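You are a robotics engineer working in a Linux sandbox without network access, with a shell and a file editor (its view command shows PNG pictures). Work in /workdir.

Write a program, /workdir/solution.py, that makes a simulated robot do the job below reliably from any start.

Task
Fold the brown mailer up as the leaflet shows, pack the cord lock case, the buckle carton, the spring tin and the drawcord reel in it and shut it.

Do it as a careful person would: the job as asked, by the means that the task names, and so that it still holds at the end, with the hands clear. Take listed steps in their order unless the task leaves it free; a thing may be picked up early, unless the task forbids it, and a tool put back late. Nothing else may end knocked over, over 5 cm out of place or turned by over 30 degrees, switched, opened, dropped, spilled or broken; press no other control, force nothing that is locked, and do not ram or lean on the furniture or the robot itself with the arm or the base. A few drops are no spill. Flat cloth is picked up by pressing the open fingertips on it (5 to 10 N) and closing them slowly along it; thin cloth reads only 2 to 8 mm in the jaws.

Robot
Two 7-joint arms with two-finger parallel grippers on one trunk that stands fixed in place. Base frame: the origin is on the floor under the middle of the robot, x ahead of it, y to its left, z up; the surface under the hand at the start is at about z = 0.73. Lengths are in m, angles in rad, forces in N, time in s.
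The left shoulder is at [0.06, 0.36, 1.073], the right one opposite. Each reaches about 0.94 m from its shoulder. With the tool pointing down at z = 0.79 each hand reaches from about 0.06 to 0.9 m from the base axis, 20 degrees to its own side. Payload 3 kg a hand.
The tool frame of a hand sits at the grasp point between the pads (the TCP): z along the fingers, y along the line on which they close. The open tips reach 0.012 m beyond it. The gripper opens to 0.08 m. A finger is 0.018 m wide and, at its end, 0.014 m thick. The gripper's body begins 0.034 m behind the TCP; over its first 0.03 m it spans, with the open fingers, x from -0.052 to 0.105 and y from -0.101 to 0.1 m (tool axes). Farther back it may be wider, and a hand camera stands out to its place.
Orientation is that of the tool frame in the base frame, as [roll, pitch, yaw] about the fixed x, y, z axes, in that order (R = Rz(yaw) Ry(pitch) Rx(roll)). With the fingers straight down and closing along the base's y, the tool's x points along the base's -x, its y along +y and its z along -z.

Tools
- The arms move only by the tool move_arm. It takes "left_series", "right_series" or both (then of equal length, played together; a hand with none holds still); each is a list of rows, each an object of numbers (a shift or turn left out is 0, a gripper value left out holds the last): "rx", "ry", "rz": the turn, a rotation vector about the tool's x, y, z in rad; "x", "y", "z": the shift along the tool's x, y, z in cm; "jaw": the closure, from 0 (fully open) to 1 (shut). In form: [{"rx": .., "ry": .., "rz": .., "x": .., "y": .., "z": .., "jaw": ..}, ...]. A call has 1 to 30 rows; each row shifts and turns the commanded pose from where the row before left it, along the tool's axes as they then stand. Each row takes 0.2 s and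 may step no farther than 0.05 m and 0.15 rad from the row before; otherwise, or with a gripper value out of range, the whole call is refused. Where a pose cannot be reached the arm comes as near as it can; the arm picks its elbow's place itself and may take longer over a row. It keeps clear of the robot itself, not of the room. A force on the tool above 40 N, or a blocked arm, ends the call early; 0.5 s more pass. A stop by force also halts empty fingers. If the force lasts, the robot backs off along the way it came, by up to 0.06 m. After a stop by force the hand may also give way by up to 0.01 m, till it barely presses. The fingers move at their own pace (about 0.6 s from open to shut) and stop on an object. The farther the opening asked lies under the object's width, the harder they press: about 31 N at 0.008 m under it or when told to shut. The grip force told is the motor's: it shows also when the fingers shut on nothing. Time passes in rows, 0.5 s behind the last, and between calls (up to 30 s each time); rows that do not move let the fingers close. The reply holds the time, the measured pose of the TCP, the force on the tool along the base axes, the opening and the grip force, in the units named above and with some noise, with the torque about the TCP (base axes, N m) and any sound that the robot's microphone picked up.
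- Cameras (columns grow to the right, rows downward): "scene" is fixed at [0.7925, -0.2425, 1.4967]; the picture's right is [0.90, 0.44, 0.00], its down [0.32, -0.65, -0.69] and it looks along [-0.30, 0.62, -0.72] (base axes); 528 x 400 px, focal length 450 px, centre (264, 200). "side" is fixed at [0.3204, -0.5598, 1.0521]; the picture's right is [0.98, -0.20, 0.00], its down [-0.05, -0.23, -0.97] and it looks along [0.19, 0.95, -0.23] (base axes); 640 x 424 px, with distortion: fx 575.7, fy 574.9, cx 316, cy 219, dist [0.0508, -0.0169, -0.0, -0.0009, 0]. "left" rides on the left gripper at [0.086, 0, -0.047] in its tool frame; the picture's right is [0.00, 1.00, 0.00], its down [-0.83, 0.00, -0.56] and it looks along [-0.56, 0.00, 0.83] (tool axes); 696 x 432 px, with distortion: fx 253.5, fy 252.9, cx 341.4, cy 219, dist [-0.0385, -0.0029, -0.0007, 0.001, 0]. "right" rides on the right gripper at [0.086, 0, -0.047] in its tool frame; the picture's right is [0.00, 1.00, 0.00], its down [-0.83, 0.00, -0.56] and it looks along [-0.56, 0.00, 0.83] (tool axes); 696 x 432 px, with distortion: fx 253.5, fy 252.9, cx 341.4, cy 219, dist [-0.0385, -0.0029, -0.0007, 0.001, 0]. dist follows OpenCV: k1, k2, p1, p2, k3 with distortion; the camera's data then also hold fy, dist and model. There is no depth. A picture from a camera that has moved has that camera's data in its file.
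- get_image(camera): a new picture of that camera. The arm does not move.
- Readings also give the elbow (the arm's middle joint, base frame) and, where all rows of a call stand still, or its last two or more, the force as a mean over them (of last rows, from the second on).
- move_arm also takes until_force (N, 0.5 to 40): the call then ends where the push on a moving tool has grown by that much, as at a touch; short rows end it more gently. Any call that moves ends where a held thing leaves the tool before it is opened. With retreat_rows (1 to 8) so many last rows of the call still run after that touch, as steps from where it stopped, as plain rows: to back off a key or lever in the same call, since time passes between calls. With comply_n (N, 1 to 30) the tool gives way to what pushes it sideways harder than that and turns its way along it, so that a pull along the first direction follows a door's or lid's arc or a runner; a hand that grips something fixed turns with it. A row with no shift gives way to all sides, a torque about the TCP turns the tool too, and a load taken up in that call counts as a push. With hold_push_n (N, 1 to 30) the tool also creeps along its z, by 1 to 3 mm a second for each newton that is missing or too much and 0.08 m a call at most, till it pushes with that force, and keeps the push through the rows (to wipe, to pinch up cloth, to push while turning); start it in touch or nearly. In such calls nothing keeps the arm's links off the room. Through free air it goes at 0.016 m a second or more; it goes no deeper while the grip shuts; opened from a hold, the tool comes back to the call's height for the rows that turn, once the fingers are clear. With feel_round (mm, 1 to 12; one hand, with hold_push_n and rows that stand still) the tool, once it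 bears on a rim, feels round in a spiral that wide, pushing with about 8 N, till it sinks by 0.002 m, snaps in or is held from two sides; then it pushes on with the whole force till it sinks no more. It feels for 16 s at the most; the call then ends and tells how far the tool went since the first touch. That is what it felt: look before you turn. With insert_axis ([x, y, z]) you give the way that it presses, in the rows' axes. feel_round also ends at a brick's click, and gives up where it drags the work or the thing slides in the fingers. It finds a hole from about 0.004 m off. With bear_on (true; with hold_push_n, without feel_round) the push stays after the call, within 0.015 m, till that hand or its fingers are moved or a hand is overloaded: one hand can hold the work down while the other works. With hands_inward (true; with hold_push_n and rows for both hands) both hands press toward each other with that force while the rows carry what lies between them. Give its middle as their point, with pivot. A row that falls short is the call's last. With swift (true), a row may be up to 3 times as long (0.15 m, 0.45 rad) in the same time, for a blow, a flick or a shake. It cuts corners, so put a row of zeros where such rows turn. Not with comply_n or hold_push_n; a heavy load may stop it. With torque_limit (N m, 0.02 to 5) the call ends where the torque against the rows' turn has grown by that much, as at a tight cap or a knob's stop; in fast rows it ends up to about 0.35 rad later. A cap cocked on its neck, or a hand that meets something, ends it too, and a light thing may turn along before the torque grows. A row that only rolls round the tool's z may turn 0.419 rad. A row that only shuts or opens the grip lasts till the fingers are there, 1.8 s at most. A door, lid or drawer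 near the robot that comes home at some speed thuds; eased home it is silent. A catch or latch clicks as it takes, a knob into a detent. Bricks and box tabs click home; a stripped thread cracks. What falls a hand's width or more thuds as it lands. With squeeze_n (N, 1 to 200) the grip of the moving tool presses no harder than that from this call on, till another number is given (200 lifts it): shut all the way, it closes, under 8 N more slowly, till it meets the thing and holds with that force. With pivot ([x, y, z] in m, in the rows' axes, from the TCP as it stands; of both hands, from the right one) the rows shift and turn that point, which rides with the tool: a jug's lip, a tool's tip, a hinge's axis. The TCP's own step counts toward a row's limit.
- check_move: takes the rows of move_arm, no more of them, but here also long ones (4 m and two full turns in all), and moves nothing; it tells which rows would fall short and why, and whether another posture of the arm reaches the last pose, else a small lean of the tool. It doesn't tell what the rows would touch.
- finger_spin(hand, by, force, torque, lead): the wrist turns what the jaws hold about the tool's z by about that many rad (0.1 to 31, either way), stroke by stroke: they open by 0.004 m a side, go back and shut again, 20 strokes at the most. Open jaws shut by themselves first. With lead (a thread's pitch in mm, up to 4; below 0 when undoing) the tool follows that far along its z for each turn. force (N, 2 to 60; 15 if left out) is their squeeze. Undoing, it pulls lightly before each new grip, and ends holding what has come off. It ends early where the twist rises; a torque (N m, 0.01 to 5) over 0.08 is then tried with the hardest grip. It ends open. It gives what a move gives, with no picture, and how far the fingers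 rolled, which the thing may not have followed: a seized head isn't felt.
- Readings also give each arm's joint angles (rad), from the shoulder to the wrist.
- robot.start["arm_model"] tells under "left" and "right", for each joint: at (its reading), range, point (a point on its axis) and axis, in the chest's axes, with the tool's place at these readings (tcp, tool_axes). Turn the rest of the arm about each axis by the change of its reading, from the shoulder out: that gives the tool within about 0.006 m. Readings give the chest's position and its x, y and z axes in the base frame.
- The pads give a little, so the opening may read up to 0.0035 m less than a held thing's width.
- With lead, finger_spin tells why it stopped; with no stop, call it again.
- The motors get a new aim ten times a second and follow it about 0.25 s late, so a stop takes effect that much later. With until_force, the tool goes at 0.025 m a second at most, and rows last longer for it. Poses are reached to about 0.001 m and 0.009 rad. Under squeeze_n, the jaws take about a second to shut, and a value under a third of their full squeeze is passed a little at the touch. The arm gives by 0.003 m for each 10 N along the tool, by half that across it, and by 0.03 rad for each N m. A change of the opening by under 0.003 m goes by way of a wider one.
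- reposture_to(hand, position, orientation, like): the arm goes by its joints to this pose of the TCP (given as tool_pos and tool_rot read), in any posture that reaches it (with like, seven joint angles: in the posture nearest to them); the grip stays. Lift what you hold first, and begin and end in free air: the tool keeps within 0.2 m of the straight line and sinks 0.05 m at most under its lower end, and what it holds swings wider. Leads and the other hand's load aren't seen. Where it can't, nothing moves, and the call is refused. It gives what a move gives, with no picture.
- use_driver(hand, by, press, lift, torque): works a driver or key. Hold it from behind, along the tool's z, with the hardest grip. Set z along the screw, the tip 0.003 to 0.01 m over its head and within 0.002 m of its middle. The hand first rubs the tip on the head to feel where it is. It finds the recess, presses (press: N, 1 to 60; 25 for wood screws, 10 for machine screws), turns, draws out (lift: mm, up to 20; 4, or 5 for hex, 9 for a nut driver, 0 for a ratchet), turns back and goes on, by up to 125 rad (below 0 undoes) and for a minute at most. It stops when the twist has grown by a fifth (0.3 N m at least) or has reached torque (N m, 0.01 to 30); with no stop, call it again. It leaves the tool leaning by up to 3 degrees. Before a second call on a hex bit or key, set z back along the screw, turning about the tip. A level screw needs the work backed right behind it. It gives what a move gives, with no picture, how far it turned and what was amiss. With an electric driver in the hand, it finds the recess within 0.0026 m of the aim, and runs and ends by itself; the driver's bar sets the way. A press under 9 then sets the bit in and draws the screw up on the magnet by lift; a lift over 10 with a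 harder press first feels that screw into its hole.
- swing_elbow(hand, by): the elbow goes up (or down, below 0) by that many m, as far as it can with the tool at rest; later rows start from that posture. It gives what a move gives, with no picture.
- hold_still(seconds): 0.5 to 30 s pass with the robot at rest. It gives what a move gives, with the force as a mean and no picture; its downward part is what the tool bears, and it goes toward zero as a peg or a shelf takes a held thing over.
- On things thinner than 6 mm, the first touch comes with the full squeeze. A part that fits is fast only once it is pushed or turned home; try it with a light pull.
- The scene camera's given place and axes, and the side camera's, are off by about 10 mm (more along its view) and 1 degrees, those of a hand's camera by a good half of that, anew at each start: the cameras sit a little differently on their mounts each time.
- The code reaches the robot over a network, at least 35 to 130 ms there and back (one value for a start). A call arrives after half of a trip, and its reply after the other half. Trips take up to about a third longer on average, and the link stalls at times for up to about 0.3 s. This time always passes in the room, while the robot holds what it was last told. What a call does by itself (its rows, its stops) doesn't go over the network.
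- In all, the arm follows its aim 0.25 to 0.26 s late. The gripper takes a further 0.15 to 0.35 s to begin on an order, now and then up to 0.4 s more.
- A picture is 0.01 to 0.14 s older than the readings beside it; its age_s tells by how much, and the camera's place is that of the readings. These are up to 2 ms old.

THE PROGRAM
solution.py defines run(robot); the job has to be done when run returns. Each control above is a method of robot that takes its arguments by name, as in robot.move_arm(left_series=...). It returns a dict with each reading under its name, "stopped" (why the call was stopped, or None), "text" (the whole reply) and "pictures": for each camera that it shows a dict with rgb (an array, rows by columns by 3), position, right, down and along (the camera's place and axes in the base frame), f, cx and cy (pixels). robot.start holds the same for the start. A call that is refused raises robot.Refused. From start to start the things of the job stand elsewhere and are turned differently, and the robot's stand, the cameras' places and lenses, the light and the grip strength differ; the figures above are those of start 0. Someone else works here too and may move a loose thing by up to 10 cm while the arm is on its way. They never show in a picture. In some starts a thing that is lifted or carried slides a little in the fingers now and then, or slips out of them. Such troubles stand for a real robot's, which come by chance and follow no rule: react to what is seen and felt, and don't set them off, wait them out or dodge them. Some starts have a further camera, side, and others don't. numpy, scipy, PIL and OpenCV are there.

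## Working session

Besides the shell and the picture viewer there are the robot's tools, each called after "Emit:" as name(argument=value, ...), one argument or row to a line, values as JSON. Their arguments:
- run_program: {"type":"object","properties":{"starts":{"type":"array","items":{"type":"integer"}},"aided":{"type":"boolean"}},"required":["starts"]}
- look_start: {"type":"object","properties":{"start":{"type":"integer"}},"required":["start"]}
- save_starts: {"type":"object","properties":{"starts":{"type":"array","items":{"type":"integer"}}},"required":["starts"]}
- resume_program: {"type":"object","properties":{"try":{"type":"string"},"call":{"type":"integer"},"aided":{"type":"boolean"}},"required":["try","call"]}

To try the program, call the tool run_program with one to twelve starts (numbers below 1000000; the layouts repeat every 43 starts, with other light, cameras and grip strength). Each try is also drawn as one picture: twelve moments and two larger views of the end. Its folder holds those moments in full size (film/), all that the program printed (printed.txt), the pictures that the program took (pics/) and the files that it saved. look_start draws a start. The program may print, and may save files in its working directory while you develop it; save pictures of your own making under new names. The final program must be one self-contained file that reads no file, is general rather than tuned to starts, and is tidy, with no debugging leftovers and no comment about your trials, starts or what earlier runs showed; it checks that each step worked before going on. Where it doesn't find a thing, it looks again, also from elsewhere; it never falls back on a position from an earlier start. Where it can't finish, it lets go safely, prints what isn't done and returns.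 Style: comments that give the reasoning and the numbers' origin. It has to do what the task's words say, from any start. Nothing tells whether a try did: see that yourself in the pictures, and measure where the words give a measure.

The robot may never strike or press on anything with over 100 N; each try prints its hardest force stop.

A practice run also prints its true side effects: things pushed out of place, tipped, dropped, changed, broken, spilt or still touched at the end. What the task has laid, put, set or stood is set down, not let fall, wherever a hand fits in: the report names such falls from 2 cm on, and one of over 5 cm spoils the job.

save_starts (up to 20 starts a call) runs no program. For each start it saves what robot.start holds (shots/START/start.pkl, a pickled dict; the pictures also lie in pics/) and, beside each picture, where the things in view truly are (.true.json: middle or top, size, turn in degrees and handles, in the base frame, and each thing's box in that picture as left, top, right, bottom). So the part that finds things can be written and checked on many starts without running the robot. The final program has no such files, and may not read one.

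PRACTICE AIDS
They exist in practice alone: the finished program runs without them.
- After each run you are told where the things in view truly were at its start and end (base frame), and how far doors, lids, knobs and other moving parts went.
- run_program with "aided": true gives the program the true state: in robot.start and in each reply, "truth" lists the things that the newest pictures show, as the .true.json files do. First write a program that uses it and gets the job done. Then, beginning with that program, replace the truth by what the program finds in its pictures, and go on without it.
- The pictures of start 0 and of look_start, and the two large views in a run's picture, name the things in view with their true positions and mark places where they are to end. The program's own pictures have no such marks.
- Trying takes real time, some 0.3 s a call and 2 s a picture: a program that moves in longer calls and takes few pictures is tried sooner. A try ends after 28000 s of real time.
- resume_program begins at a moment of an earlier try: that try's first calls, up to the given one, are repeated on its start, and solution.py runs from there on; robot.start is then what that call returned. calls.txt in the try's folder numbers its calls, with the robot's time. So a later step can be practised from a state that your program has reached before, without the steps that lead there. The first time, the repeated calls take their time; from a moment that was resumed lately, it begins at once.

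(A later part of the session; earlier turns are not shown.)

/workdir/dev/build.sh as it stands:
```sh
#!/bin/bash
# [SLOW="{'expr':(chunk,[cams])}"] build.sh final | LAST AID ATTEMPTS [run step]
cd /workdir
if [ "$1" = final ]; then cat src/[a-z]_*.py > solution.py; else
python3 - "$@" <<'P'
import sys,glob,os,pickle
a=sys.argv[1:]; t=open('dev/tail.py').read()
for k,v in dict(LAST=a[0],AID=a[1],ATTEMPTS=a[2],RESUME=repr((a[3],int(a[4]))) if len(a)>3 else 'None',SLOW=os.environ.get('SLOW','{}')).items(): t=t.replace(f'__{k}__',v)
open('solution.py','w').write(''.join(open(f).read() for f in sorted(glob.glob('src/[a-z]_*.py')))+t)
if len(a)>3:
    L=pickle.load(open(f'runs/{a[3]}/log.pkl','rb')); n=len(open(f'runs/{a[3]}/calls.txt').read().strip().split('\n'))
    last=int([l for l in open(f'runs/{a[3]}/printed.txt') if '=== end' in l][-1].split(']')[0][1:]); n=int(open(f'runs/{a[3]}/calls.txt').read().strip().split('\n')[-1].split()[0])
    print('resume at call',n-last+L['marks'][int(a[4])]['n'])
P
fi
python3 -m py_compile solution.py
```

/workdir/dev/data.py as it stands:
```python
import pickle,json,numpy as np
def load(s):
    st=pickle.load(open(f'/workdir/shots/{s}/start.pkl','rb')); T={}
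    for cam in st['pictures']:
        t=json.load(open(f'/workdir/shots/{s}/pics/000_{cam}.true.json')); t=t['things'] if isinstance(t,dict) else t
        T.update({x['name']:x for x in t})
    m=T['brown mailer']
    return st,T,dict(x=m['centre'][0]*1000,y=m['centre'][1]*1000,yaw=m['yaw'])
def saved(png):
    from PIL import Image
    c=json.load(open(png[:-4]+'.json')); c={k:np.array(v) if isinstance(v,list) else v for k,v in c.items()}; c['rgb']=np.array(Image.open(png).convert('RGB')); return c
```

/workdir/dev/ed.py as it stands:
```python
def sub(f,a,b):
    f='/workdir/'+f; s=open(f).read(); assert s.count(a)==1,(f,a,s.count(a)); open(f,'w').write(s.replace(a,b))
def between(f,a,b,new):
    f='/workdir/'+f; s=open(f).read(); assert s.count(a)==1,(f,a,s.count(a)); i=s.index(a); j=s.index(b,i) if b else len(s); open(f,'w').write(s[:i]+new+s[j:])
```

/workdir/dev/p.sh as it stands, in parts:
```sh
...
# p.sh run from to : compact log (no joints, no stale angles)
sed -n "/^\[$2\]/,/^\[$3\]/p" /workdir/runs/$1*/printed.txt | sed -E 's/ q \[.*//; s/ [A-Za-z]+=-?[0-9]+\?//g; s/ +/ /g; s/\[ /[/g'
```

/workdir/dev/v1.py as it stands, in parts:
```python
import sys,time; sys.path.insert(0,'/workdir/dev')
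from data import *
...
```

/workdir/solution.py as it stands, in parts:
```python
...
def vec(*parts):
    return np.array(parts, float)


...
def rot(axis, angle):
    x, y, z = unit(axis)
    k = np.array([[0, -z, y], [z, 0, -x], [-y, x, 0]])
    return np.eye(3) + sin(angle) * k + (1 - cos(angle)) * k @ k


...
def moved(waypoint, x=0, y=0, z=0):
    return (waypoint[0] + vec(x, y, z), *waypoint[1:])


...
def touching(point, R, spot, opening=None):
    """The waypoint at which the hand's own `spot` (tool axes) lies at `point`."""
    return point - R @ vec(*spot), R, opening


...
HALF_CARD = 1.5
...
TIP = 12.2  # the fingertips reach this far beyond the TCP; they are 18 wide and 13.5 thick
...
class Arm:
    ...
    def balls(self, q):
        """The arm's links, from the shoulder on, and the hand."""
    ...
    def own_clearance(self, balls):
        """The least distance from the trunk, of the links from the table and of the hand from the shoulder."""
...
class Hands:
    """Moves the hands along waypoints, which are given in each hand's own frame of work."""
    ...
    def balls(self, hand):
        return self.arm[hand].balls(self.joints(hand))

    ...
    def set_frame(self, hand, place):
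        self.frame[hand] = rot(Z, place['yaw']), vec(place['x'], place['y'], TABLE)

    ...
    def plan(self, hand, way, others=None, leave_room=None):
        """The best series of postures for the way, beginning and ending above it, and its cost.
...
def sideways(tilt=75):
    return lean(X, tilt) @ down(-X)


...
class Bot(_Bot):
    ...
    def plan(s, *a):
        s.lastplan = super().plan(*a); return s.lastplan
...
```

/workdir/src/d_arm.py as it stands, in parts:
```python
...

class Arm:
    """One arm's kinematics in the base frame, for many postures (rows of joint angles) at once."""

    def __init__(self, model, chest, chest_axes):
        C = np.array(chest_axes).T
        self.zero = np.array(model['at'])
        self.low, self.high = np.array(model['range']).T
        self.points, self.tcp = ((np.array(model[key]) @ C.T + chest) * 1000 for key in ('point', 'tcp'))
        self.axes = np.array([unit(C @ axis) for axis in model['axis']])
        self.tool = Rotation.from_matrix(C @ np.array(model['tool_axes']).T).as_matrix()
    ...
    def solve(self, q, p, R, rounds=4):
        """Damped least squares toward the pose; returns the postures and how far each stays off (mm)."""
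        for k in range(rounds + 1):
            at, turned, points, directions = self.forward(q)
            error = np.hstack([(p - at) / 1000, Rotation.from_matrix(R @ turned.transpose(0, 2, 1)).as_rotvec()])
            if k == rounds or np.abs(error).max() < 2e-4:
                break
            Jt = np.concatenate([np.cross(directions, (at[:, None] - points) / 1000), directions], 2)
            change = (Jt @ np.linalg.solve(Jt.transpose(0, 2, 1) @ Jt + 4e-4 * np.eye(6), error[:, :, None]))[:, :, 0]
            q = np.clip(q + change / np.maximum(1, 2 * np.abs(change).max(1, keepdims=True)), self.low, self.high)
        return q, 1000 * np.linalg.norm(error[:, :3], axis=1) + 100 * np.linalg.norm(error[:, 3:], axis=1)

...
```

```bash
cd /workdir; python3 - <<'P'
import sys; sys.path.insert(0,'/workdir/dev')
from ed import *
sub('src/d_arm.py',"""            change = (Jt @ np.linalg.solve(Jt.transpose(0, 2, 1) @ Jt + 4e-4 * np.eye(6), error[:, :, None]))[:, :, 0]
""","""            change = damped_step(Jt, error)
            # A joint at the end of its range is left out, so that the others make up for it.
            stuck = np.where(change > 0, q >= self.high, q <= self.low)
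            if stuck.any():
                change = damped_step(Jt * ~stuck[:, :, None], error)
""")
sub('src/d_arm.py',"""class Arm:
""","""def damped_step(Jt, error):
    return (Jt @ np.linalg.solve(Jt.transpose(0, 2, 1) @ Jt + 4e-4 * np.eye(6), error[:, :, None]))[:, :, 0]


class Arm:
""")
P
cd dev; (timeout 500 python3 mock2.py 0 > /tmp/m1.txt 2>&1 &  timeout 500 python3 mock2.py 3 4 > /tmp/m2.txt 2>&1; wait); cat /tmp/m1.txt /tmp/m2.txt
```

```text
0 X420/490 Y124 sim 587 cpu 41 []  5:c13s0.01 7:c25 15:c12
3 X420/490 Y188 sim 633 cpu 47 [c]  2:g-8 3:g-8 5:c15s0.00 7:c51s0.00 13:c15s0.01 15:c13s0.00 16:c13s0.00
4 X420/490 Y34 sim 559 cpu 39 [b]  13:c15 !!16 the right arm cannot reach
```

```bash
cd /workdir; dev/build.sh 99 1 3 050_start0 9; cd dev; (timeout 3000 python3 mock2.py $(seq 5 42) 1 2 > /tmp/mock_a.txt 2>&1 &)
```

```text
resume at call 235
```

Emit:
resume_program(
  try="050_start0",
  call=235,
  aided=true,
)

```text
start 0: the program ran to its end; ended at 506 s after 21 calls; force stops 1, the hardest at 43 N; side effects: none; picture: runs/051_start0/film.png
truly, at the start (base frame, m): brown mailer middle [0.448, 0.131, 0.731], turned -64.0 degrees; cord lock case middle [0.448, 0.426, 0.741], turned 75.0 degrees; brown mailer inside top [0.451, 0.133, 0.733], turned -64.0 degrees; buckle carton middle [0.6, 0.409, 0.74], turned -19.0 degrees; spring tin middle [0.742, 0.546, 0.74], turned 11.0 degrees; drawcord reel middle [0.36, 0.527, 0.74], turned 147.0 degrees; brown mailer right outer wall middle [0.501, 0.021, 0.731], turned to -0.0 degrees (shut 90.0, open 0.0); brown mailer right wall top middle [0.515, -0.008, 0.731], turned to 0.0 degrees (shut 90.0, open 0.0); brown mailer right front ear middle [0.422, -0.008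, 0.731], turned to -0.0 degrees (shut 90.0, open 0.0); brown mailer right back ear middle [0.572, 0.065, 0.731], turned to 0.0 degrees (shut 90.0, open 0.0); brown mailer right inner wall middle [0.529, -0.037, 0.731], turned to 0.0 degrees (shut 90.0, open 0.0); brown mailer front wall middle [0.372, 0.095, 0.731], turned to 0.0 degrees (shut 90.0, open 0.0); brown mailer back wall middle [0.524, 0.168, 0.731], turned to -0.0 degrees (shut 90.0, open 0.0); brown mailer right lid wing middle [0.644, 0.112, 0.731], turned to 0.0 degrees (shut 90.0, open 0.0); brown mailer lid middle [0.598, 0.204, 0.731], turned to -0.0 degrees (shut 90.0, open 0.0); liner ring middle [0.475, -0.165, 0.75], turned -90.0 degrees
truly, at the end (base frame, m): brown mailer middle [0.485, 0.132, 0.731], turned -89.0 degrees; cord lock case middle [0.448, 0.426, 0.741], turned 75.0 degrees; brown mailer inside top [0.489, 0.132, 0.733], turned -89.0 degrees; buckle carton middle [0.6, 0.409, 0.74], turned -19.0 degrees; spring tin middle [0.834, 0.545, 0.74], turned 15.0 degrees; drawcord reel middle [0.36, 0.527, 0.74], turned 147.0 degrees; brown mailer left lid wing middle [0.577, 0.236, 0.838], turned to -0.2 degrees (shut 90.0, open 0.0); brown mailer right lid wing middle [0.58, 0.03, 0.838], turned to 0.2 degrees (shut 90.0, open 0.0); brown mailer left inner wall middle [0.483, 0.242, 0.798], turned to 65.3 degrees (shut 90.0, open 0.0); brown mailer tuck flap middle [0.603, 0.134, 0.912], turned to 0.3 degrees (shut 90.0, open 0.0); brown mailer right inner wall middle [0.487, 0.02, 0.788], turned to 61.6 degrees (shut 90.0, open 0.0); brown mailer left wall top middle [0.483, 0.265, 0.778], turned to 30.2 degrees (shut 90.0, open 0.0); brown mailer right wall top middle [0.488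, -0.006, 0.773], turned to 52.7 degrees (shut 90.0, open 0.0); brown mailer left front ear middle [0.441, 0.229, 0.765], turned to 70.1 degrees (shut 90.0, open 0.0); brown mailer left back ear middle [0.527, 0.229, 0.766], turned to 73.6 degrees (shut 90.0, open 0.0); brown mailer right front ear middle [0.444, 0.033, 0.765], turned to 69.5 degrees (shut 90.0, open 0.0)
truly, parts that move: brown mailer right outer wall turns from 90 (shut) to 0 (open) degrees: -0 at the start, -0 to 92.6 on the way, 40.2 at the end; brown mailer right wall top turns from 90 (shut) to 0 (open) degrees: 0 at the start, 0 to 96.4 on the way, 52.7 at the end; brown mailer right front ear turns from 90 (shut) to 0 (open) degrees: -0 at the start, -0 to 95.7 on the way, 69.5 at the end; brown mailer right back ear turns from 90 (shut) to 0 (open) degrees: 0 at the start, 0 to 105.1 on the way, 73.6 at the end; brown mailer right inner wall turns from 90 (shut) to 0 (open) degrees: 0 at the start, 0 to 109.3 on the way, 61.6 at the end; brown mailer front wall turns from 90 (shut) to 0 (open) degrees: 0 at the start, 0 to 90.2 on the way, 70.8 at the end; brown mailer back wall turns from 90 (shut) to 0 (open) degrees: -0 at the start, -0 to 85.5 on the way, 68.7 at the end; brown mailer right lid wing turns from 90 (shut) to 0 (open) degrees: 0 at the start, 0 to 0.3 on the way, 0.2 at the end
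70 rP=82? rI=98? rbe=89? B=70? L=3? M(-4,4,1) y-0 t0 q [-0.2  1.  -0.1  1.5  0.2  0.7  0.7]
[6]     pick:1053 l [-416  271   23] e [-0.2 -0.1 -0.1] F [ 0.6 -0.   0.3] w 0.0 | F=71? rfe=90? lbe=74 lI=65 lP=30 rO=90? lO=48 lfe=70 rP=82? rI=98? rbe=89? B=70? L=3? M(-4,4,1) y-0 t0 q [-0.2  1.  -0.1  1.5  0.2  0.7  0.7]
packing the spring tin: the spring tin is not in the jaws
[7]     release:881 l [-416  271   98] e [ 0.7  0.5 -0.6] F [-0.3  0.7 -0.8] w 49.7 | F=71? rfe=90? lbe=74 lI=65 lP=30 rO=90? lO=48 lfe=70 rP=82? rI=98? rbe=89? B=70? L=3 M(-4,4,1) y-0 t0 q [-0.1  0.8 -0.2  1.5  0.2  0.8  0.7]
[8]     let_go:890 l [-416  271  300] e [ 2.1 -0.2  0.5] F [-0.4  0.5 -0.3] w 49.7 | F=71? rfe=90? lbe=74? lI=65? lP=30? rO=90? lO=48? lfe=70? rP=82? rI=98? rbe=89? B=70? L=3? M(-4,4,1) y-0 t0 q [-0.1  0.5 -0.2  1.4  0.1  1.2  0.7]
[9]    swing l cost 0.6 [ 0.1 -0.3 -0.1  2.5 -0.   1.  -1.5] 
[10]    swing r cost 0.2 [ 0.6 -0.1  0.   2.2  0.   1.  -1. ] 
[12] LOOK lr 0.91 err(0.4,0.6) -0.0 F72(+1) B70(+1) L2(-1) R0(+0) lbe85(+12) lfe87(+17) lO49(+1) rbe42(-47) rfe84(+15) rO54(-36) rP76(+23) rI134(+72) lP37(+7) lI162(+97)
[12] !!! AIDED None
[13]    swing r cost 0.2 [-0.1 -1.   0.   2.8  0.   1.4 -0.1] 
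[14]    swing l cost 0.7 [-0.1  0.5 -0.2  1.5  0.1  1.2  0.8] 
[15]     pick:1038 l [-414  266  130] e [2.1 1.7 1.1] F [-0.  -0.1 -0.6] w 56.6 | F=71? rfe=70? lbe=74 lI=65 lP=30 rO=90? lO=48 lfe=70? rP=53? rI=62? rbe=89? B=69? L=3? M(0,0,1) y0 t0 q [-0.1  0.8 -0.2  1.5  0.2  0.9  0.7]
[16] SPOT spring tin (836,549) err(2.1,3.7) 0 score 0.86
[17]     swing:762 l [-414  266  289] e [ 0.5 -1.  -1.2] F [-0.6 -0.2 -0.6] w 56.6 | F=71? rfe=70? lbe=74? lI=65? lP=30? rO=90? lO=48? lfe=70? rP=53? rI=62? rbe=89? B=69? L=3? M(0,0,1) y0 t0 q [-0.1  0.6 -0.2  1.4  0.1  1.2  0.7]
[17]    swing FAILED left inf [[-0.1  0.6 -0.2  1.4  0.1  1.2  0.7]]
packing the spring tin: the left arm cannot reach
[18]    swing l cost 0.6 [ 0.1 -0.3 -0.1  2.5 -0.   1.  -1.5] 
[19]    swing r cost 0.2 [ 0.6 -0.1  0.   2.2  0.   1.  -1. ] 
[21] LOOK lr 0.89 err(0.5,0.5) 0.0 F72(+1) B69(+0) L3(+0) R0(+0) lbe81(+8) lfe83(+13) lO48(-0) rbe54(-35) rfe81(+12) rO71(-19) rP22(-31) rI90(+28) lP27(-3) lI91(+26)
[21] !!! AIDED None
[21]    swing FAILED left inf [[ 0.1 -0.3 -0.1  2.5 -0.   1.  -1.5]]
packing the spring tin: the left arm cannot reach
Not done: packing the spring tin
[21] === end t=506 real 69 F=71? rfe=70 lbe=74 lI=65 lP=30 rO=90? lO=48? lfe=70 rP=53 rI=62 rbe=89? B=69? L=3? M(485,132,1) y-89 t0
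```

```bash
cd /workdir; grep -n "===" runs/050_start0/printed.txt; awk '/=== 7/,/=== 9/' runs/050_start0/printed.txt | sed -E 's/ q \[.*//; s/ [A-Za-z]+=-?[0-9]+\?//g; s/ +/ /g; s/\[ /[/g' | cut -c1-200; cat /tmp/mock_a.txt
```

```text
1:[0] === 7 rolling in the right wall t=0 real 0
30:[28] === 8 rolling in the left wall t=405 real 112
60:[57] === 9 packing the spring tin t=463 real 254
71:[65] === end t=478 real 269 F=90? rfe=90? lbe=89? lI=90? lP=89? rO=90? lO=90? lfe=90? rP=82? rI=98? rbe=89? B=85? L=4? M(1,-1,1) y-0 t0
[0] === 7 rolling in the right wall t=0 real 0
[1] swing:754 l [-117 104 294] e [-0.7 0.1 0.2] F [-0.3 0.2 -0.3] w 49.8 | rfe=70 lbe=74 L=5 M(3,2,1) y-0 t0
[2] swing l cost 2.2 [1.4 0. -1.2 2.2 0. 0.9 1.8] 
[3] LOOK l 1.00 err(-1.4,1.7) 0.5 F63(-8) lfe72(+3) rbe78(+6) rfe74(+4)
[4] approach:858 l [-123 107 202] e [0.2 0.4 -0.8] F [-0.4 0.3 -0.1] w 60.2 | lbe=74 lO=34 lfe=70 B=73 L=5 M(1,-2,1) y-0 t0
[5] pinch:1256 l [-74 96 153] e [-0.5 -1.3 1.4] F [-0.1 0.3 0. ] w 60.2 | lbe=74 lO=34 lfe=70 B=73 L=5 M(1,-2,1) y-0 t0
[6] pinch:1257 l [-74 96 153] e [-0.5 -1.5 1.3] F [0.5 -0.1 0.9] w 2.7 | lbe=74 lO=34 lfe=70 B=72 L=5 M(1,-2,2) y-0 t0
[7] hold_lid:1421 l [-74 96 149] e [-0.7 1.3 4.3] F [0.7 3. 10.5] w 2.7 | lbe=74 lO=34 lfe=70 B=70 L=8 M(1,-1,3) y-0 t1
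[8] hold_lid:1422 l [-74 77 153] e [-0.6 1.6 4.4] F [0.3 3.7 11. ] w 2.6 | lbe=74 lO=34 lfe=70 B=78 L=4 M(1,-1,2) y1 t0
[9] swing:754 r [214 -30 299] e [0.3 0.1 -0.4] F [0.3 0.1 0. ] w 0.0 | lbe=74 lO=34 lfe=70 B=78 L=4 M(1,-1,2) y1 t0
[10] swing r cost 28.1 [-0.5 -0.3 1.1 2.4 0.3 1. -1.2] 
[11] LOOK r 1.00 err(0.8,-0.0) -0.3 F66(-4) lfe72(+3) rbe79(+7) rfe74(+4)
[12] approach:858 r [224 -28 95] e [0.9 -0. -0.3] F [-0.6 -0.4 0. ] w 0.0 | rfe=70 lbe=74 rO=42 B=79 L=4 M(-1,0,2) y0 t0
[14] roll_right:1601 r [99 -67 92] e [-0.9 -0.1 1.3] F [2.9 0.1 1.2] w 66.4 | F=65 rfe=96 lbe=74 rO=93 rP=12 rI=10 rbe=104 L=6 M(-1,-1,4) y-1 t3
[15] roll_right:1602 l [-74 52 153] e [-1. 3. 6.5] F [-1.1 4.5 16.2] w 2.7 | F=65 rfe=94 rO=92 rP=12 rI=10 rbe=104 L=9 M(1,-2,2) y1 t0
[16] roll_right:1603 r [81 -34 73] e [0.6 -0.8 1.3] F [1.5 -4. 2.5] w 66.7 | F=86 rfe=90 rO=90 rP=58 rI=10 rbe=90 L=8 M(-1,0,1) y0 t0
[17] roll_right:1604 r [74 -38 57] e [0. -0.8 1.9] F [-0.2 2. 3.2] w 55.8 | F=85 rfe=90 rO=90 rP=95 rI=16 rbe=90 L=7 M(-1,0,1) y0 t0
[18] roll_right:1605 r [72 -22 47] e [0.4 -0.4 1.3] F [-0.4 -0.9 2.4] w 49.4 | F=85 rfe=90 rO=90 rP=97 rI=25 rbe=90 L=6 M(-1,0,1) y0 t0
[19] seat_wall:1570 r [87 -22 34] e [-1.8 -0. 1.7] F [-7.2 1.3 0.9] w 21.5 | F=85 rfe=89 rO=89 rP=93 rI=69 rbe=89 L=6 M(0,0,1) y0 t0
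[20] seat_wall:1574 r [88 -22 32] e [-1.2 -0.2 4.1] F [-4.1 0.8 7. ] w 18.4 | F=83 rfe=89 rO=89 rP=85 rI=80 rbe=89 L=7 M(0,0,1) y0 t0
[21] seat_wall:1575 r [88 -22 32] e [2.5 -0.4 4.3] F [4.8 -1.2 11.4] w 9.2 | F=82 rfe=90 rO=90 rP=72 rI=108 rbe=90 L=7 M(0,0,1) y0 t0
[22] seat_wall:1578 r [88 -22 32] e [2.5 -0.8 4.4] F [-0.2 -0.2 -0.3] w 9.4 | F=82 rfe=90 rO=90 rP=73 rI=107 rbe=90 L=7 M(0,-1,2) y0 t0
[23] seat_wall:1579 r [90 -22 24] e [0.4 0.4 3.8] F [3. -2.9 9.3] w 9.6 | F=83 rfe=90 rO=90 rP=80 rI=100 rbe=90 L=7 M(0,-1,1) y0 t0
[24] NOTE ['heard: click, click']
[24] seat_wall:1580 r [90 -22 21] e [0.3 0.5 6.6] F [3.8 -3.2 14.4] w 9.8 | F=83 rfe=90 rO=90 rP=80 rI=100 rbe=90 L=7 M(0,-1,1) y0 t0
[25] seat_wall:1581 r [90 -22 21] e [-0.2 0.9 6.8] F [0.2 0.3 1.4] w 14.6 | F=83 rfe=90 rO=90 rP=80 rI=99 rbe=90 L=6 M(0,-1,1) y0 t0
[26] seat_wall:1582 r [85 -22 37] e [1.3 -0.6 -0.3] F [0.5 0.6 0. ] w 29.5 | F=83 rfe=89 rO=90 rP=81 rI=98 rbe=89 L=6 M(0,-1,2) y0 t0
[27] seat_wall:1585 r [85 -22 298] e [2.7 0.1 0.4] F [-0.4 0.7 -0.2] w 29.5 | lbe=75 lO=27 lfe=70 B=86 L=6 M(0,-1,2) y0 t0
[28] LOOK r 0.96 err(0.7,1.1) 0.5 F91(+8) lbe72(-3) lO30(+3) rO91(+1) rP93(+12) rI95(-3)
[28] === 8 rolling in the left wall t=405 real 112
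[29] swing:754 r [84 -23 301] e [2.1 0.4 0.2] F [0. 0. 0.6] w 29.5 | lbe=75 lO=27 lfe=70 B=86 L=6 M(-1,-1,2) y-0 t0
[30] swing r cost 0.6 [0.9 0.1 -0. 2.1 0. 1. -0.7] 
[31] LOOK r 0.98 err(-0.2,-0.3) 0.2 lbe70(-5) rP92(+11) rI94(-4)
[32] approach:858 r [63 -53 101] e [1.4 0.1 2.2] F [-0.4 0.1 -0.9] w 49.8 | F=83 rfe=89 rO=90 rP=81 rI=98 rbe=89 L=6 M(0,0,2) y-0 t0
[33] pinch:1256 r [63 -54 51] e [-0.8 -1.2 1.2] F [-0.2 0.5 -0.1] w 49.8 | F=83 rfe=89 rO=90 rP=81 rI=98 rbe=89 B=86 L=6 M(0,0,2) y-0 t0
[34] pinch:1257 r [63 -54 51] e [-1.5 -0.6 2. ] F [-1.7 -0.1 1. ] w 2.8 | F=88 rfe=90 rO=90 rP=82 rI=98 rbe=90 B=86 L=8 M(0,1,2) y1 t1
[35] roll_left:1614 r [63 -55 48] e [-1.4 0.2 3.9] F [-5.3 0.5 5.9] w 2.8 | F=89 rfe=90 rO=90 rP=82 rI=98 rbe=90 B=86 L=6 M(0,1,1) y1 t0
[36] release:873 l [-116 51 210] e [0.6 -0.7 0.3] F [0.5 0.4 -0.2] w 50.3 | F=89 rfe=90 rO=90 rP=82 rI=98 rbe=90 B=86 M(3,-1,1) y1 t0
[37] swing:754 l [-118 55 301] e [0.4 0.7 0.1] F [-0.6 1.3 0.9] w 50.3 | F=89 rfe=90 rO=90 rP=82 rI=98 rbe=90 B=86 L=5 M(2,1,2) y-0 t0
[38] swing l cost 5.7 [-0.4 -0.5 0.3 2.6 0.2 1. -1.7] 
[39] LOOK l 0.96 err(-1.1,1.1) 0.6 B90(+4) L2(-3) R3(+3) lbe71(-4) lfe73(+3) lO12(-15) rP92(+11) rI94(-4)
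[40] approach:858 l [-240 -28 60] e [1.2 -0.9 0.1] F [0.1 -0.7 0.5] w 0.1 | F=90 rfe=90 rO=90 lO=10 rP=82 rI=98 rbe=90 B=86 M(1,-1,2) y-1 t0
[42] roll_left:1621 l [-112 -12 103] e [-0.6 -0.2 0.3] F [-0.9 -0.3 1.2] w 0.1 | F=89 rfe=90 lI=4 lP=18 rO=90 lO=80 lfe=89 rP=82 rI=98 M(3,1,1) y-1 t0
[43] roll_left:1621 l [-78 -12 75] e [1.4 -0.7 1.1] F [-1. 0.1 1. ] w 55.2 | F=89 rfe=90 lbe=90 lI=10 lP=78 rO=90 lO=90 lfe=90 rP=82 rI=98 M(3,-0,1) y-1 t0
[44] roll_left:1621 l [-72 -12 47] e [0.6 0.3 1.7] F [0.7 0.7 2.1] w 50.5 | F=89 rfe=90 lbe=90 lI=32 lP=90 rO=90 lO=90 lfe=90 rP=82 rI=98 M(3,-0,1) y-1 t0
[45] seat_wall:1570 l [-87 -12 34] e [2.8 -0.4 1.7] F [5.4 -2.5 4. ] w 19.6 | F=89 rfe=90 lbe=89 lI=77 lP=88 rO=90 lO=89 lfe=89 rP=82 rI=98 M(1,-1,1) y-1 t0
[46] seat_wall:1574 l [-88 -12 32] e [2.9 -0.3 4.2] F [2.4 -0.9 8.1] w 17.4 | F=90 rfe=90 lbe=89 lI=86 lP=81 rO=90 lO=89 lfe=90 rP=82 rI=98 M(1,-1,1) y-1 t0
[47] seat_wall:1575 l [-88 -12 32] e [-0.4 -0. 4. ] F [-4.9 -2.3 10. ] w 9.3 | F=90 rfe=90 lbe=90 lI=110 lP=70 rO=90 lO=90 lfe=90 rP=82 rI=98 M(2,-1,1) y-1 t0
[48] seat_wall:1578 l [-88 -12 32] e [-0.8 -0.2 4.1] F [-0.9 1.4 1.4] w 9.3 | F=90 rfe=90 lbe=90 lI=109 lP=72 rO=90 lO=90 lfe=90 rP=82 rI=98 M(1,-1,1) y-1 t0
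[49] NOTE ['heard: click, click']
[49] seat_wall:1579 l [-90 -12 24] e [1.3 0.4 3.5] F [1.6 -1.1 7.2] w 9.4 | F=90 rfe=90 lbe=90 lI=99 lP=82 rO=90 lO=90 lfe=90 rP=82 rI=98 M(1,-1,1) y-1 t0
[50] seat_wall:1580 l [-90 -12 21] e [1.3 0.6 6.4] F [1.4 -3.3 15.1] w 9.4 | F=90 rfe=90 lbe=90 lI=98 lP=82 rO=90 lO=90 lfe=90 rP=82 rI=98 M(1,-1,1) y-1 t0
[51] seat_wall:1581 l [-90 -12 21] e [1.2 0.3 6.6] F [0.3 -0.2 0.5] w 14.5 | F=90 rfe=90 lbe=89 lI=97 lP=82 rO=90 lO=90 lfe=90 rP=82 rI=98 M(1,-1,1) y-1 t0
[52] seat_wall:1582 l [-85 -12 37] e [-0.2 -0.5 -0.5] F [0.7 0.5 0.5] w 30.7 | F=90 rfe=90 lbe=89 lI=90 lP=89 rO=90 lO=90 lfe=90 rP=82 rI=98 M(2,-1,2) y-1 t0
[53] seat_wall:1585 l [-85 -12 301] e [1.1 1.5 2.4] F [1.2 -0.1 -0.4] w 30.7 | F=90 rfe=90 rO=90 lfe=90 rP=82 rI=98 rbe=89 B=85 L=4 M(2,-1,2) y-1 t0
[54] LOOK l 0.97 err(-1.3,0.7) 0.2 R3(+3) lbe86(-3) lO91(+2) rP92(+11) rI94(-3) lP82(-7) lI94(+4)
[55] release:873 r [88 -55 117] e [0.5 -1.4 1.1] F [0.4 -0.1 -0.1] w 50.2 | F=90 rfe=90 rO=90 rP=82 rI=98 rbe=89 B=85 L=4 M(2,1,1) y-0 t0
[56] swing:754 r [425 40 300] e [0.3 -0.8 1.5] F [0.2 0.1 0.5] w 50.2 | rfe=90 lI=90 lP=89 lO=90 lfe=90 rP=82 L=4 M(480,127,1) y-89 t0
[57] swing r cost 0.2 [-0.1 -1. 0. 2.8 0. 1.4 -0.1] 
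[57] === 9 packing the spring tin t=463 real 254
5 X379/490 Y134 sim 616 cpu 45 [sd]  2:s0.00 3:s0.00 5:c13 7:c29 13:c13 15:c13 16:c12
6 X407/490 Y136 sim 620 cpu 46 [b]  5:c15s0.00 7:c29 12:c45 13:c14 15:c13 16:c12
7 X397/490 Y124 sim 621 cpu 44 [cb]  2:c15 5:c15s0.01 7:c25 15:c12
8 X420/490 Y78 sim 592 cpu 39 []  2:c17g-19 3:g-19 7:c15 13:c13 16:c14
9 X420/490 Y82 sim 589 cpu 41 []  7:c15 13:c13 16:c13
10 X389/490 Y32 sim 545 cpu 42 []  2:r-31 13:c15 !!16 the right arm cannot reach
11 X420/490 Y26 sim 621 cpu 49 [d]  13:c13 16:c20s0.00j0.9
12 X395/490 Y142 sim 587 cpu 41 []  2:r-5 5:c14 7:c31 13:c15 15:c13 16:c12
13 X420/490 Y24 sim 589 cpu 40 []  13:c13 16:c18s0.00j0.9
14 X417/490 Y30 sim 559 cpu 33 [b]  2:s0.00 3:c25g-34s0.03 13:c15 !!16 the right arm cannot reach
```

```bash
cd /workdir; ls; ls dev; for k in F B rfe rbe lfe lbe rW lW T L rO; do echo -n "$k: "; cat runs/*/printed.txt | grep -oE " $k=[0-9]+" | cut -d= -f2 | sort -n | uniq | tail -8 | tr '\n' ' '; echo; done; cat /tmp/mock_a.txt | tail -8
```

```text
__pycache__
dev
pics
runs
shots
solution.py
src
start0
build.sh
costmap.py
data.py
e1.py
e2.py
e3.py
e4.py
e5.py
e6.py
e7.py
e8.py
e9.py
ed.py
geo.py
kin.py
lay.py
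lib0.py
lib1.py
lib2.py
lib3.py
lib4.py
mk.sh
mk3.sh
mk4.sh
mk43.py
mock.py
mock2.py
mont.py
o1.py
p.sh
p1.py
p2.py
p3.py
paths.py
rect.py
rowsof.py
st.py
t1.py
t2.py
t3.py
t4.py
t5.py
t6.py
tail.py
v1.py
v2.py
v3.py
v4.py
v5.py
v6.py
v7.py
F: 124 125 131 132 137 142 144 145 
B: 89 90 91 93 126 128 132 134 
rfe: 100 101 109 133 135 138 140 144 
rbe: 101 104 134 142 143 144 145 146 
lfe: 89 90 96 100 109 133 142 145 
lbe: 100 101 107 116 136 144 145 146 
rW: 83 90 91 94 131 161 162 172 
lW: 100 101 102 103 133 134 164 172 
T: 90 91 95 97 100 103 114 116 
L: 74 75 76 78 83 85 96 97 
rO: 85 86 87 88 89 90 92 93 
9 X420/490 Y82 sim 589 cpu 41 []  7:c15 13:c13 16:c13
10 X389/490 Y32 sim 545 cpu 42 []  2:r-31 13:c15 !!16 the right arm cannot reach
11 X420/490 Y26 sim 621 cpu 49 [d]  13:c13 16:c20s0.00j0.9
12 X395/490 Y142 sim 587 cpu 41 []  2:r-5 5:c14 7:c31 13:c15 15:c13 16:c12
13 X420/490 Y24 sim 589 cpu 40 []  13:c13 16:c18s0.00j0.9
14 X417/490 Y30 sim 559 cpu 33 [b]  2:s0.00 3:c25g-34s0.03 13:c15 !!16 the right arm cannot reach
15 X449/529 Y78 sim 607 cpu 44 [b]  16:c12
16 X403/490 Y30 sim 542 cpu 41 []  13:c15 !!16 the right arm cannot reach
```

```bash
cd /workdir; grep -lE " F=1(3|4)[0-9]" runs/*/printed.txt; for r in $(grep -lE " F=14[0-9]" runs/*/printed.txt); do echo $r; grep -B6 -A8 -E " F=14[0-9]" $r | cut -c1-190 | head -40; done; ls runs | head -60 | tr '\n' ' '
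```

```text
runs/026_start0/printed.txt
runs/027_start0/printed.txt
runs/027_start0/printed.txt
[36] 75 l [-34.8 -69.   49.5] e [ 0.2 -1.1  1.6] F [ 1.4 -0.9  4. ] T [  0 -27 -14] w 2.9 g 31 | F=75 M(-0,-1,2) y-63 t0
[37] open l [-34.8 -69.4  49.5] e [ 0.2 -1.4  1.6] F [ 0.9 -0.5 -0.6] T [-1 -3  0] w 30.1 g 0 | F=67 M(-0,-1,2) y-63 t0
[42] hold r [63.6 71.7 18. ] e [3.6 1.7 6. ] F [ 1.2 -6.2 17.8] T [-7 -3  1] w 79.5 g 0 | F=67 M(0,0,2) y-63 t0
[43] 130 l [-34.4 -42.2  52.1] e [ 0.6 -5.5  4.5] F [ -2.9 -15.7  16.6] T [ 1 -4  1] w 0.3 g 25 | F=117 M(-1,5,1) y-64 t0
[44] hold off r [262.   70.6 162.3] e [2.  0.6 0.3] F [-0.   0.1  0. ] T [-4  0  0] w 79.9 g 0 | F=118 rfe=-1 M(1,9,1) y-68 t0
[45] 150 l [-33.6 -26.5  38.5] e [ 1.4 -0.3  2.5] F [ 0.4 -2.3  6.9] T [ 3 -8 -1] w 0.3 g 24 | F=137 lfe=-3 rfe=-3 M(1,11,1) y-68 t0
[46] 165 l [-33.  -22.3  33.7] e [ 2.  -0.9  8.4] F [-4.1 -2.5 27.6] T [32 -6  8] w 0.3 g 24 | F=145 lfe=-16 rfe=-16 M(1,11,1) y-68 t0
[47] STOP stopped in row 6 (left hand): the force on the tool passed its limit at 41 N (the readings are from after the stop); the commanded pose is now the measured one
[47] 178 l [-32.  -20.4  34.6] e [0. 0. 0.] F [1.9 0.  8.2] T [ 9 -6 -1] w 0.5 g 0 | F=144 lfe=-18 rfe=-18 M(4,15,1) y-68 t0
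[48] STOP stopped in row 5 (left hand): the force on the tool passed its limit at 44 N (the readings are from after the stop); the commanded pose is now the measured one
[48] free l [-31.  -18.5  34.1] e [0. 0. 0.] F [ 1.4 -0.4  8.6] T [ 11 -10   0] w 0.2 g 0 | F=142 lfe=-15 rfe=-15 M(5,18,1) y-68 t0
004_start0 005_start0 006_start0 007_start0 008_start0 009_start0 010_start0 011_start0 012_start0 013_start0 014_start0 015_start0 016_start0 017_start0 018_start0 019_start0 020_start0 021_start0 022_start0 023_start0 024_start0 025_start0 026_start0 027_start0 028_start0 029_start0 029_start10 030_start0 031_start0 032_start0 033_start0 034_start0 035_start0 036_start0 037_start0 038_start0 039_start0 040_start0 041_start0 042_start0 043_start0 044_start0 045_start0 046_start0 047_start0 048_start0 049_start0 050_start0 051_start0 
```

```bash
cd /workdir; r=$(grep -lE " B=13[0-9]" runs/*/printed.txt); echo $r; grep -B10 -A8 -E " B=13[0-9]" $(echo $r | tr ' ' '\n' | tail -1) | sed -E 's/ q \[.*//; s/ [A-Za-z]+=-?[0-9]+\?//g; s/ +/ /g; s/\[ /[/g'| cut -c1-190 | head -40
```

```text
runs/032_start0/printed.txt runs/045_start0/printed.txt
[10] raise_back:1377 l [40 275 48] e [-0.5 0.2 0.9] F [0.1 0.4 0.7] w 0.0 | F=70 L=3 M(-1,-1,2) y-0 t0
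[11] raise_back:1377 l [40 256 83] e [-1.2 1.4 2.2] F [-1.9 3.7 1.7] w 0.0 | L=6 M(-1,-2,2) y-0 t0
[12] raise_back:1377 l [40 241 111] e [-1.3 0.4 1.4] F [-2.3 4. 1.8] w 0.0 | L=8 M(-1,-3,2) y-0 t0
[13] raise_back:1377 l [40 222 136] e [-0.2 0.4 0.4] F [-0.6 0.3 0. ] w 0.0 | L=9 M(-1,-3,2) y-0 t0
[14] raise_back:1377 l [40 200 158] e [-0.6 0.4 -0. ] F [-1.3 0.3 -0.6] w 0.0 | L=11 M(-1,-3,2) y-0 t0
[15] raise_back:1377 l [40 176 177] e [0.3 0.1 -0.9] F [0.4 2. -0.2] w 0.0 | L=13 M(-1,-3,2) y-0 t0
[16] raise_back:1377 l [40 137 188] e [-0.3 0.9 -0.6] F [0. 0.3 -2.1] w 0.0 | L=14 M(-2,-4,2) y1 t0
[17] raise_back:1377 l [30 102 189] e [0.8 1.3 -0.5] F [1. 1. 0.3] w 0.0 | L=14 M(-2,-7,2) y2 t0
[18] raise_back:1377 l [20 70 185] e [-0.4 0.2 -0.1] F [0.3 1.5 -0.6] w 0.0 | L=13 M(-3,-8,2) y2 t0
[19] raise_back:1378 l [0 18 66] e [0.5 -0.6 1.6] F [0.4 0.8 2.9] w 0.0 | F=69 B=126 L=8 M(-3,-8,2) y2 t0
[20] raise_back:1379 l [0 12 60] e [0.5 0.2 1. ] F [-0.1 0.6 2.4] w 0.0 | F=69 B=132 L=8 M(-3,-8,2) y2 t0
[22] raise_back:1382 l [40 191 185] e [1.2 -0.5 0.5] F [-1.1 0.1 -0.6] w 0.0 | B=76 L=5 M(-3,-10,2) y3 t0
[23] raise_back:1383 l [40 191 295] e [0.5 -1.7 -0.4] F [0.3 1.1 0.3] w 0.0 | F=69 B=76 M(-3,-10,2) y3 t0
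[24] release:868 r [187 0 78] e [0.2 -1. 0.2] F [-0.2 0.9 0.5] w 79.8 | F=69 B=76 M(-2,-9,2) y3 t0
[25] raise_back:1385 r [187 0 295] e [-0.7 0.5 1.2] F [0.2 0.3 -0.4] w 79.8 | B=76 L=5 M(-2,-9,2) y3 t0
[26] LOOK r 1.00 err(0.4,0.3) -0.2 B75(-0) L5(+1)
[26] === 5 folding in the left ears t=0 real 106
[27] swing:751 l [612 88 297] e [-1.6 0.9 -0.1] F [0.5 0.4 0.6] w 0.0 | L=5 M(411,130,2) y-87 t0
[28] swing l cost 0.3 [-0.3 -0.9 0. 2.7 0. 1.3 -0.3] 
```

```bash
cd /workdir/dev; cat > t7.py <<'P'
import sys,glob
from data import *
exec(compile(''.join(open(f).read() for f in sorted(glob.glob('/workdir/src/[a-z]_*.py'))),'/workdir/solution.py','exec'))
np.set_printoptions(precision=2,suppress=True,linewidth=200)
st,T,m=load(4)
class R: start=st
b=Hands(R); b.high=300
b.set_frame('right',dict(x=490,y=34,yaw=-90))
def on_lid(slope):
    point = vec(68, 55.5, 59.5) + rot(X, -slope) @ vec(0, -90, HALF_CARD)
    return touching(point, sideways(), (-9, -13.5, TIP), 0)
way=[moved(on_lid(98), 60), on_lid(98), on_lid(30)]
q,c=b.plan('right',way); print(c); print(q)
print(b.arm['right'].own_clearance(b.arm['right'].balls(q)))
P
python3 t7.py; tail -8 /tmp/mock_a.txt
```

```text
20.997225283406713
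[[ 0.06  0.13  0.41  2.03 -0.06  1.    2.08]
 [ 0.    0.12  0.42  2.14  0.21  0.82  1.86]
 [-0.06  0.14  0.45  2.2   0.54  0.71  1.57]
 [-0.13  0.2   0.5   2.23  0.88  0.7   1.24]
 [-0.21  0.28  0.53  2.22  1.15  0.77  0.94]
 [-0.29  0.4   0.55  2.2   1.33  0.89  0.71]
 [-0.36  0.55  0.55  2.17  1.41  1.03  0.53]
 [-0.27  0.6   0.6   2.12  1.49  0.94  0.53]
 [-0.29  0.58  0.63  2.23  1.57  0.93  0.41]
 [-0.3   0.58  0.64  2.34  1.65  0.93  0.29]
 [-0.24  0.38  0.68  2.38  1.61  0.76  0.49]
 [-0.18  0.22  0.7   2.41  1.44  0.61  0.79]
 [-0.11  0.1   0.69  2.42  1.11  0.54  1.18]
 [-0.07  0.02  0.66  2.4   0.68  0.58  1.62]
 [-0.05 -0.03  0.65  2.33  0.29  0.73  1.97]
 [-0.84 -0.16  1.45  2.2   0.19  0.97  2.08]]
[228.84 233.6  242.68 259.49 256.91 231.61 184.93 185.13 174.13 162.59 204.86 207.61 215.87 204.41 197.13 154.25]
11 X420/490 Y26 sim 621 cpu 49 [d]  13:c13 16:c20s0.00j0.9
12 X395/490 Y142 sim 587 cpu 41 []  2:r-5 5:c14 7:c31 13:c15 15:c13 16:c12
13 X420/490 Y24 sim 589 cpu 40 []  13:c13 16:c18s0.00j0.9
14 X417/490 Y30 sim 559 cpu 33 [b]  2:s0.00 3:c25g-34s0.03 13:c15 !!16 the right arm cannot reach
15 X449/529 Y78 sim 607 cpu 44 [b]  16:c12
16 X403/490 Y30 sim 542 cpu 41 []  13:c15 !!16 the right arm cannot reach
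17 X420/490 Y28 sim 559 cpu 40 [b]  3:c13g-2 13:c14 !!16 the right arm cannot reach
18 X401/490 Y24 sim 18 cpu 7 [s]  !!1 the left arm cannot reach
```

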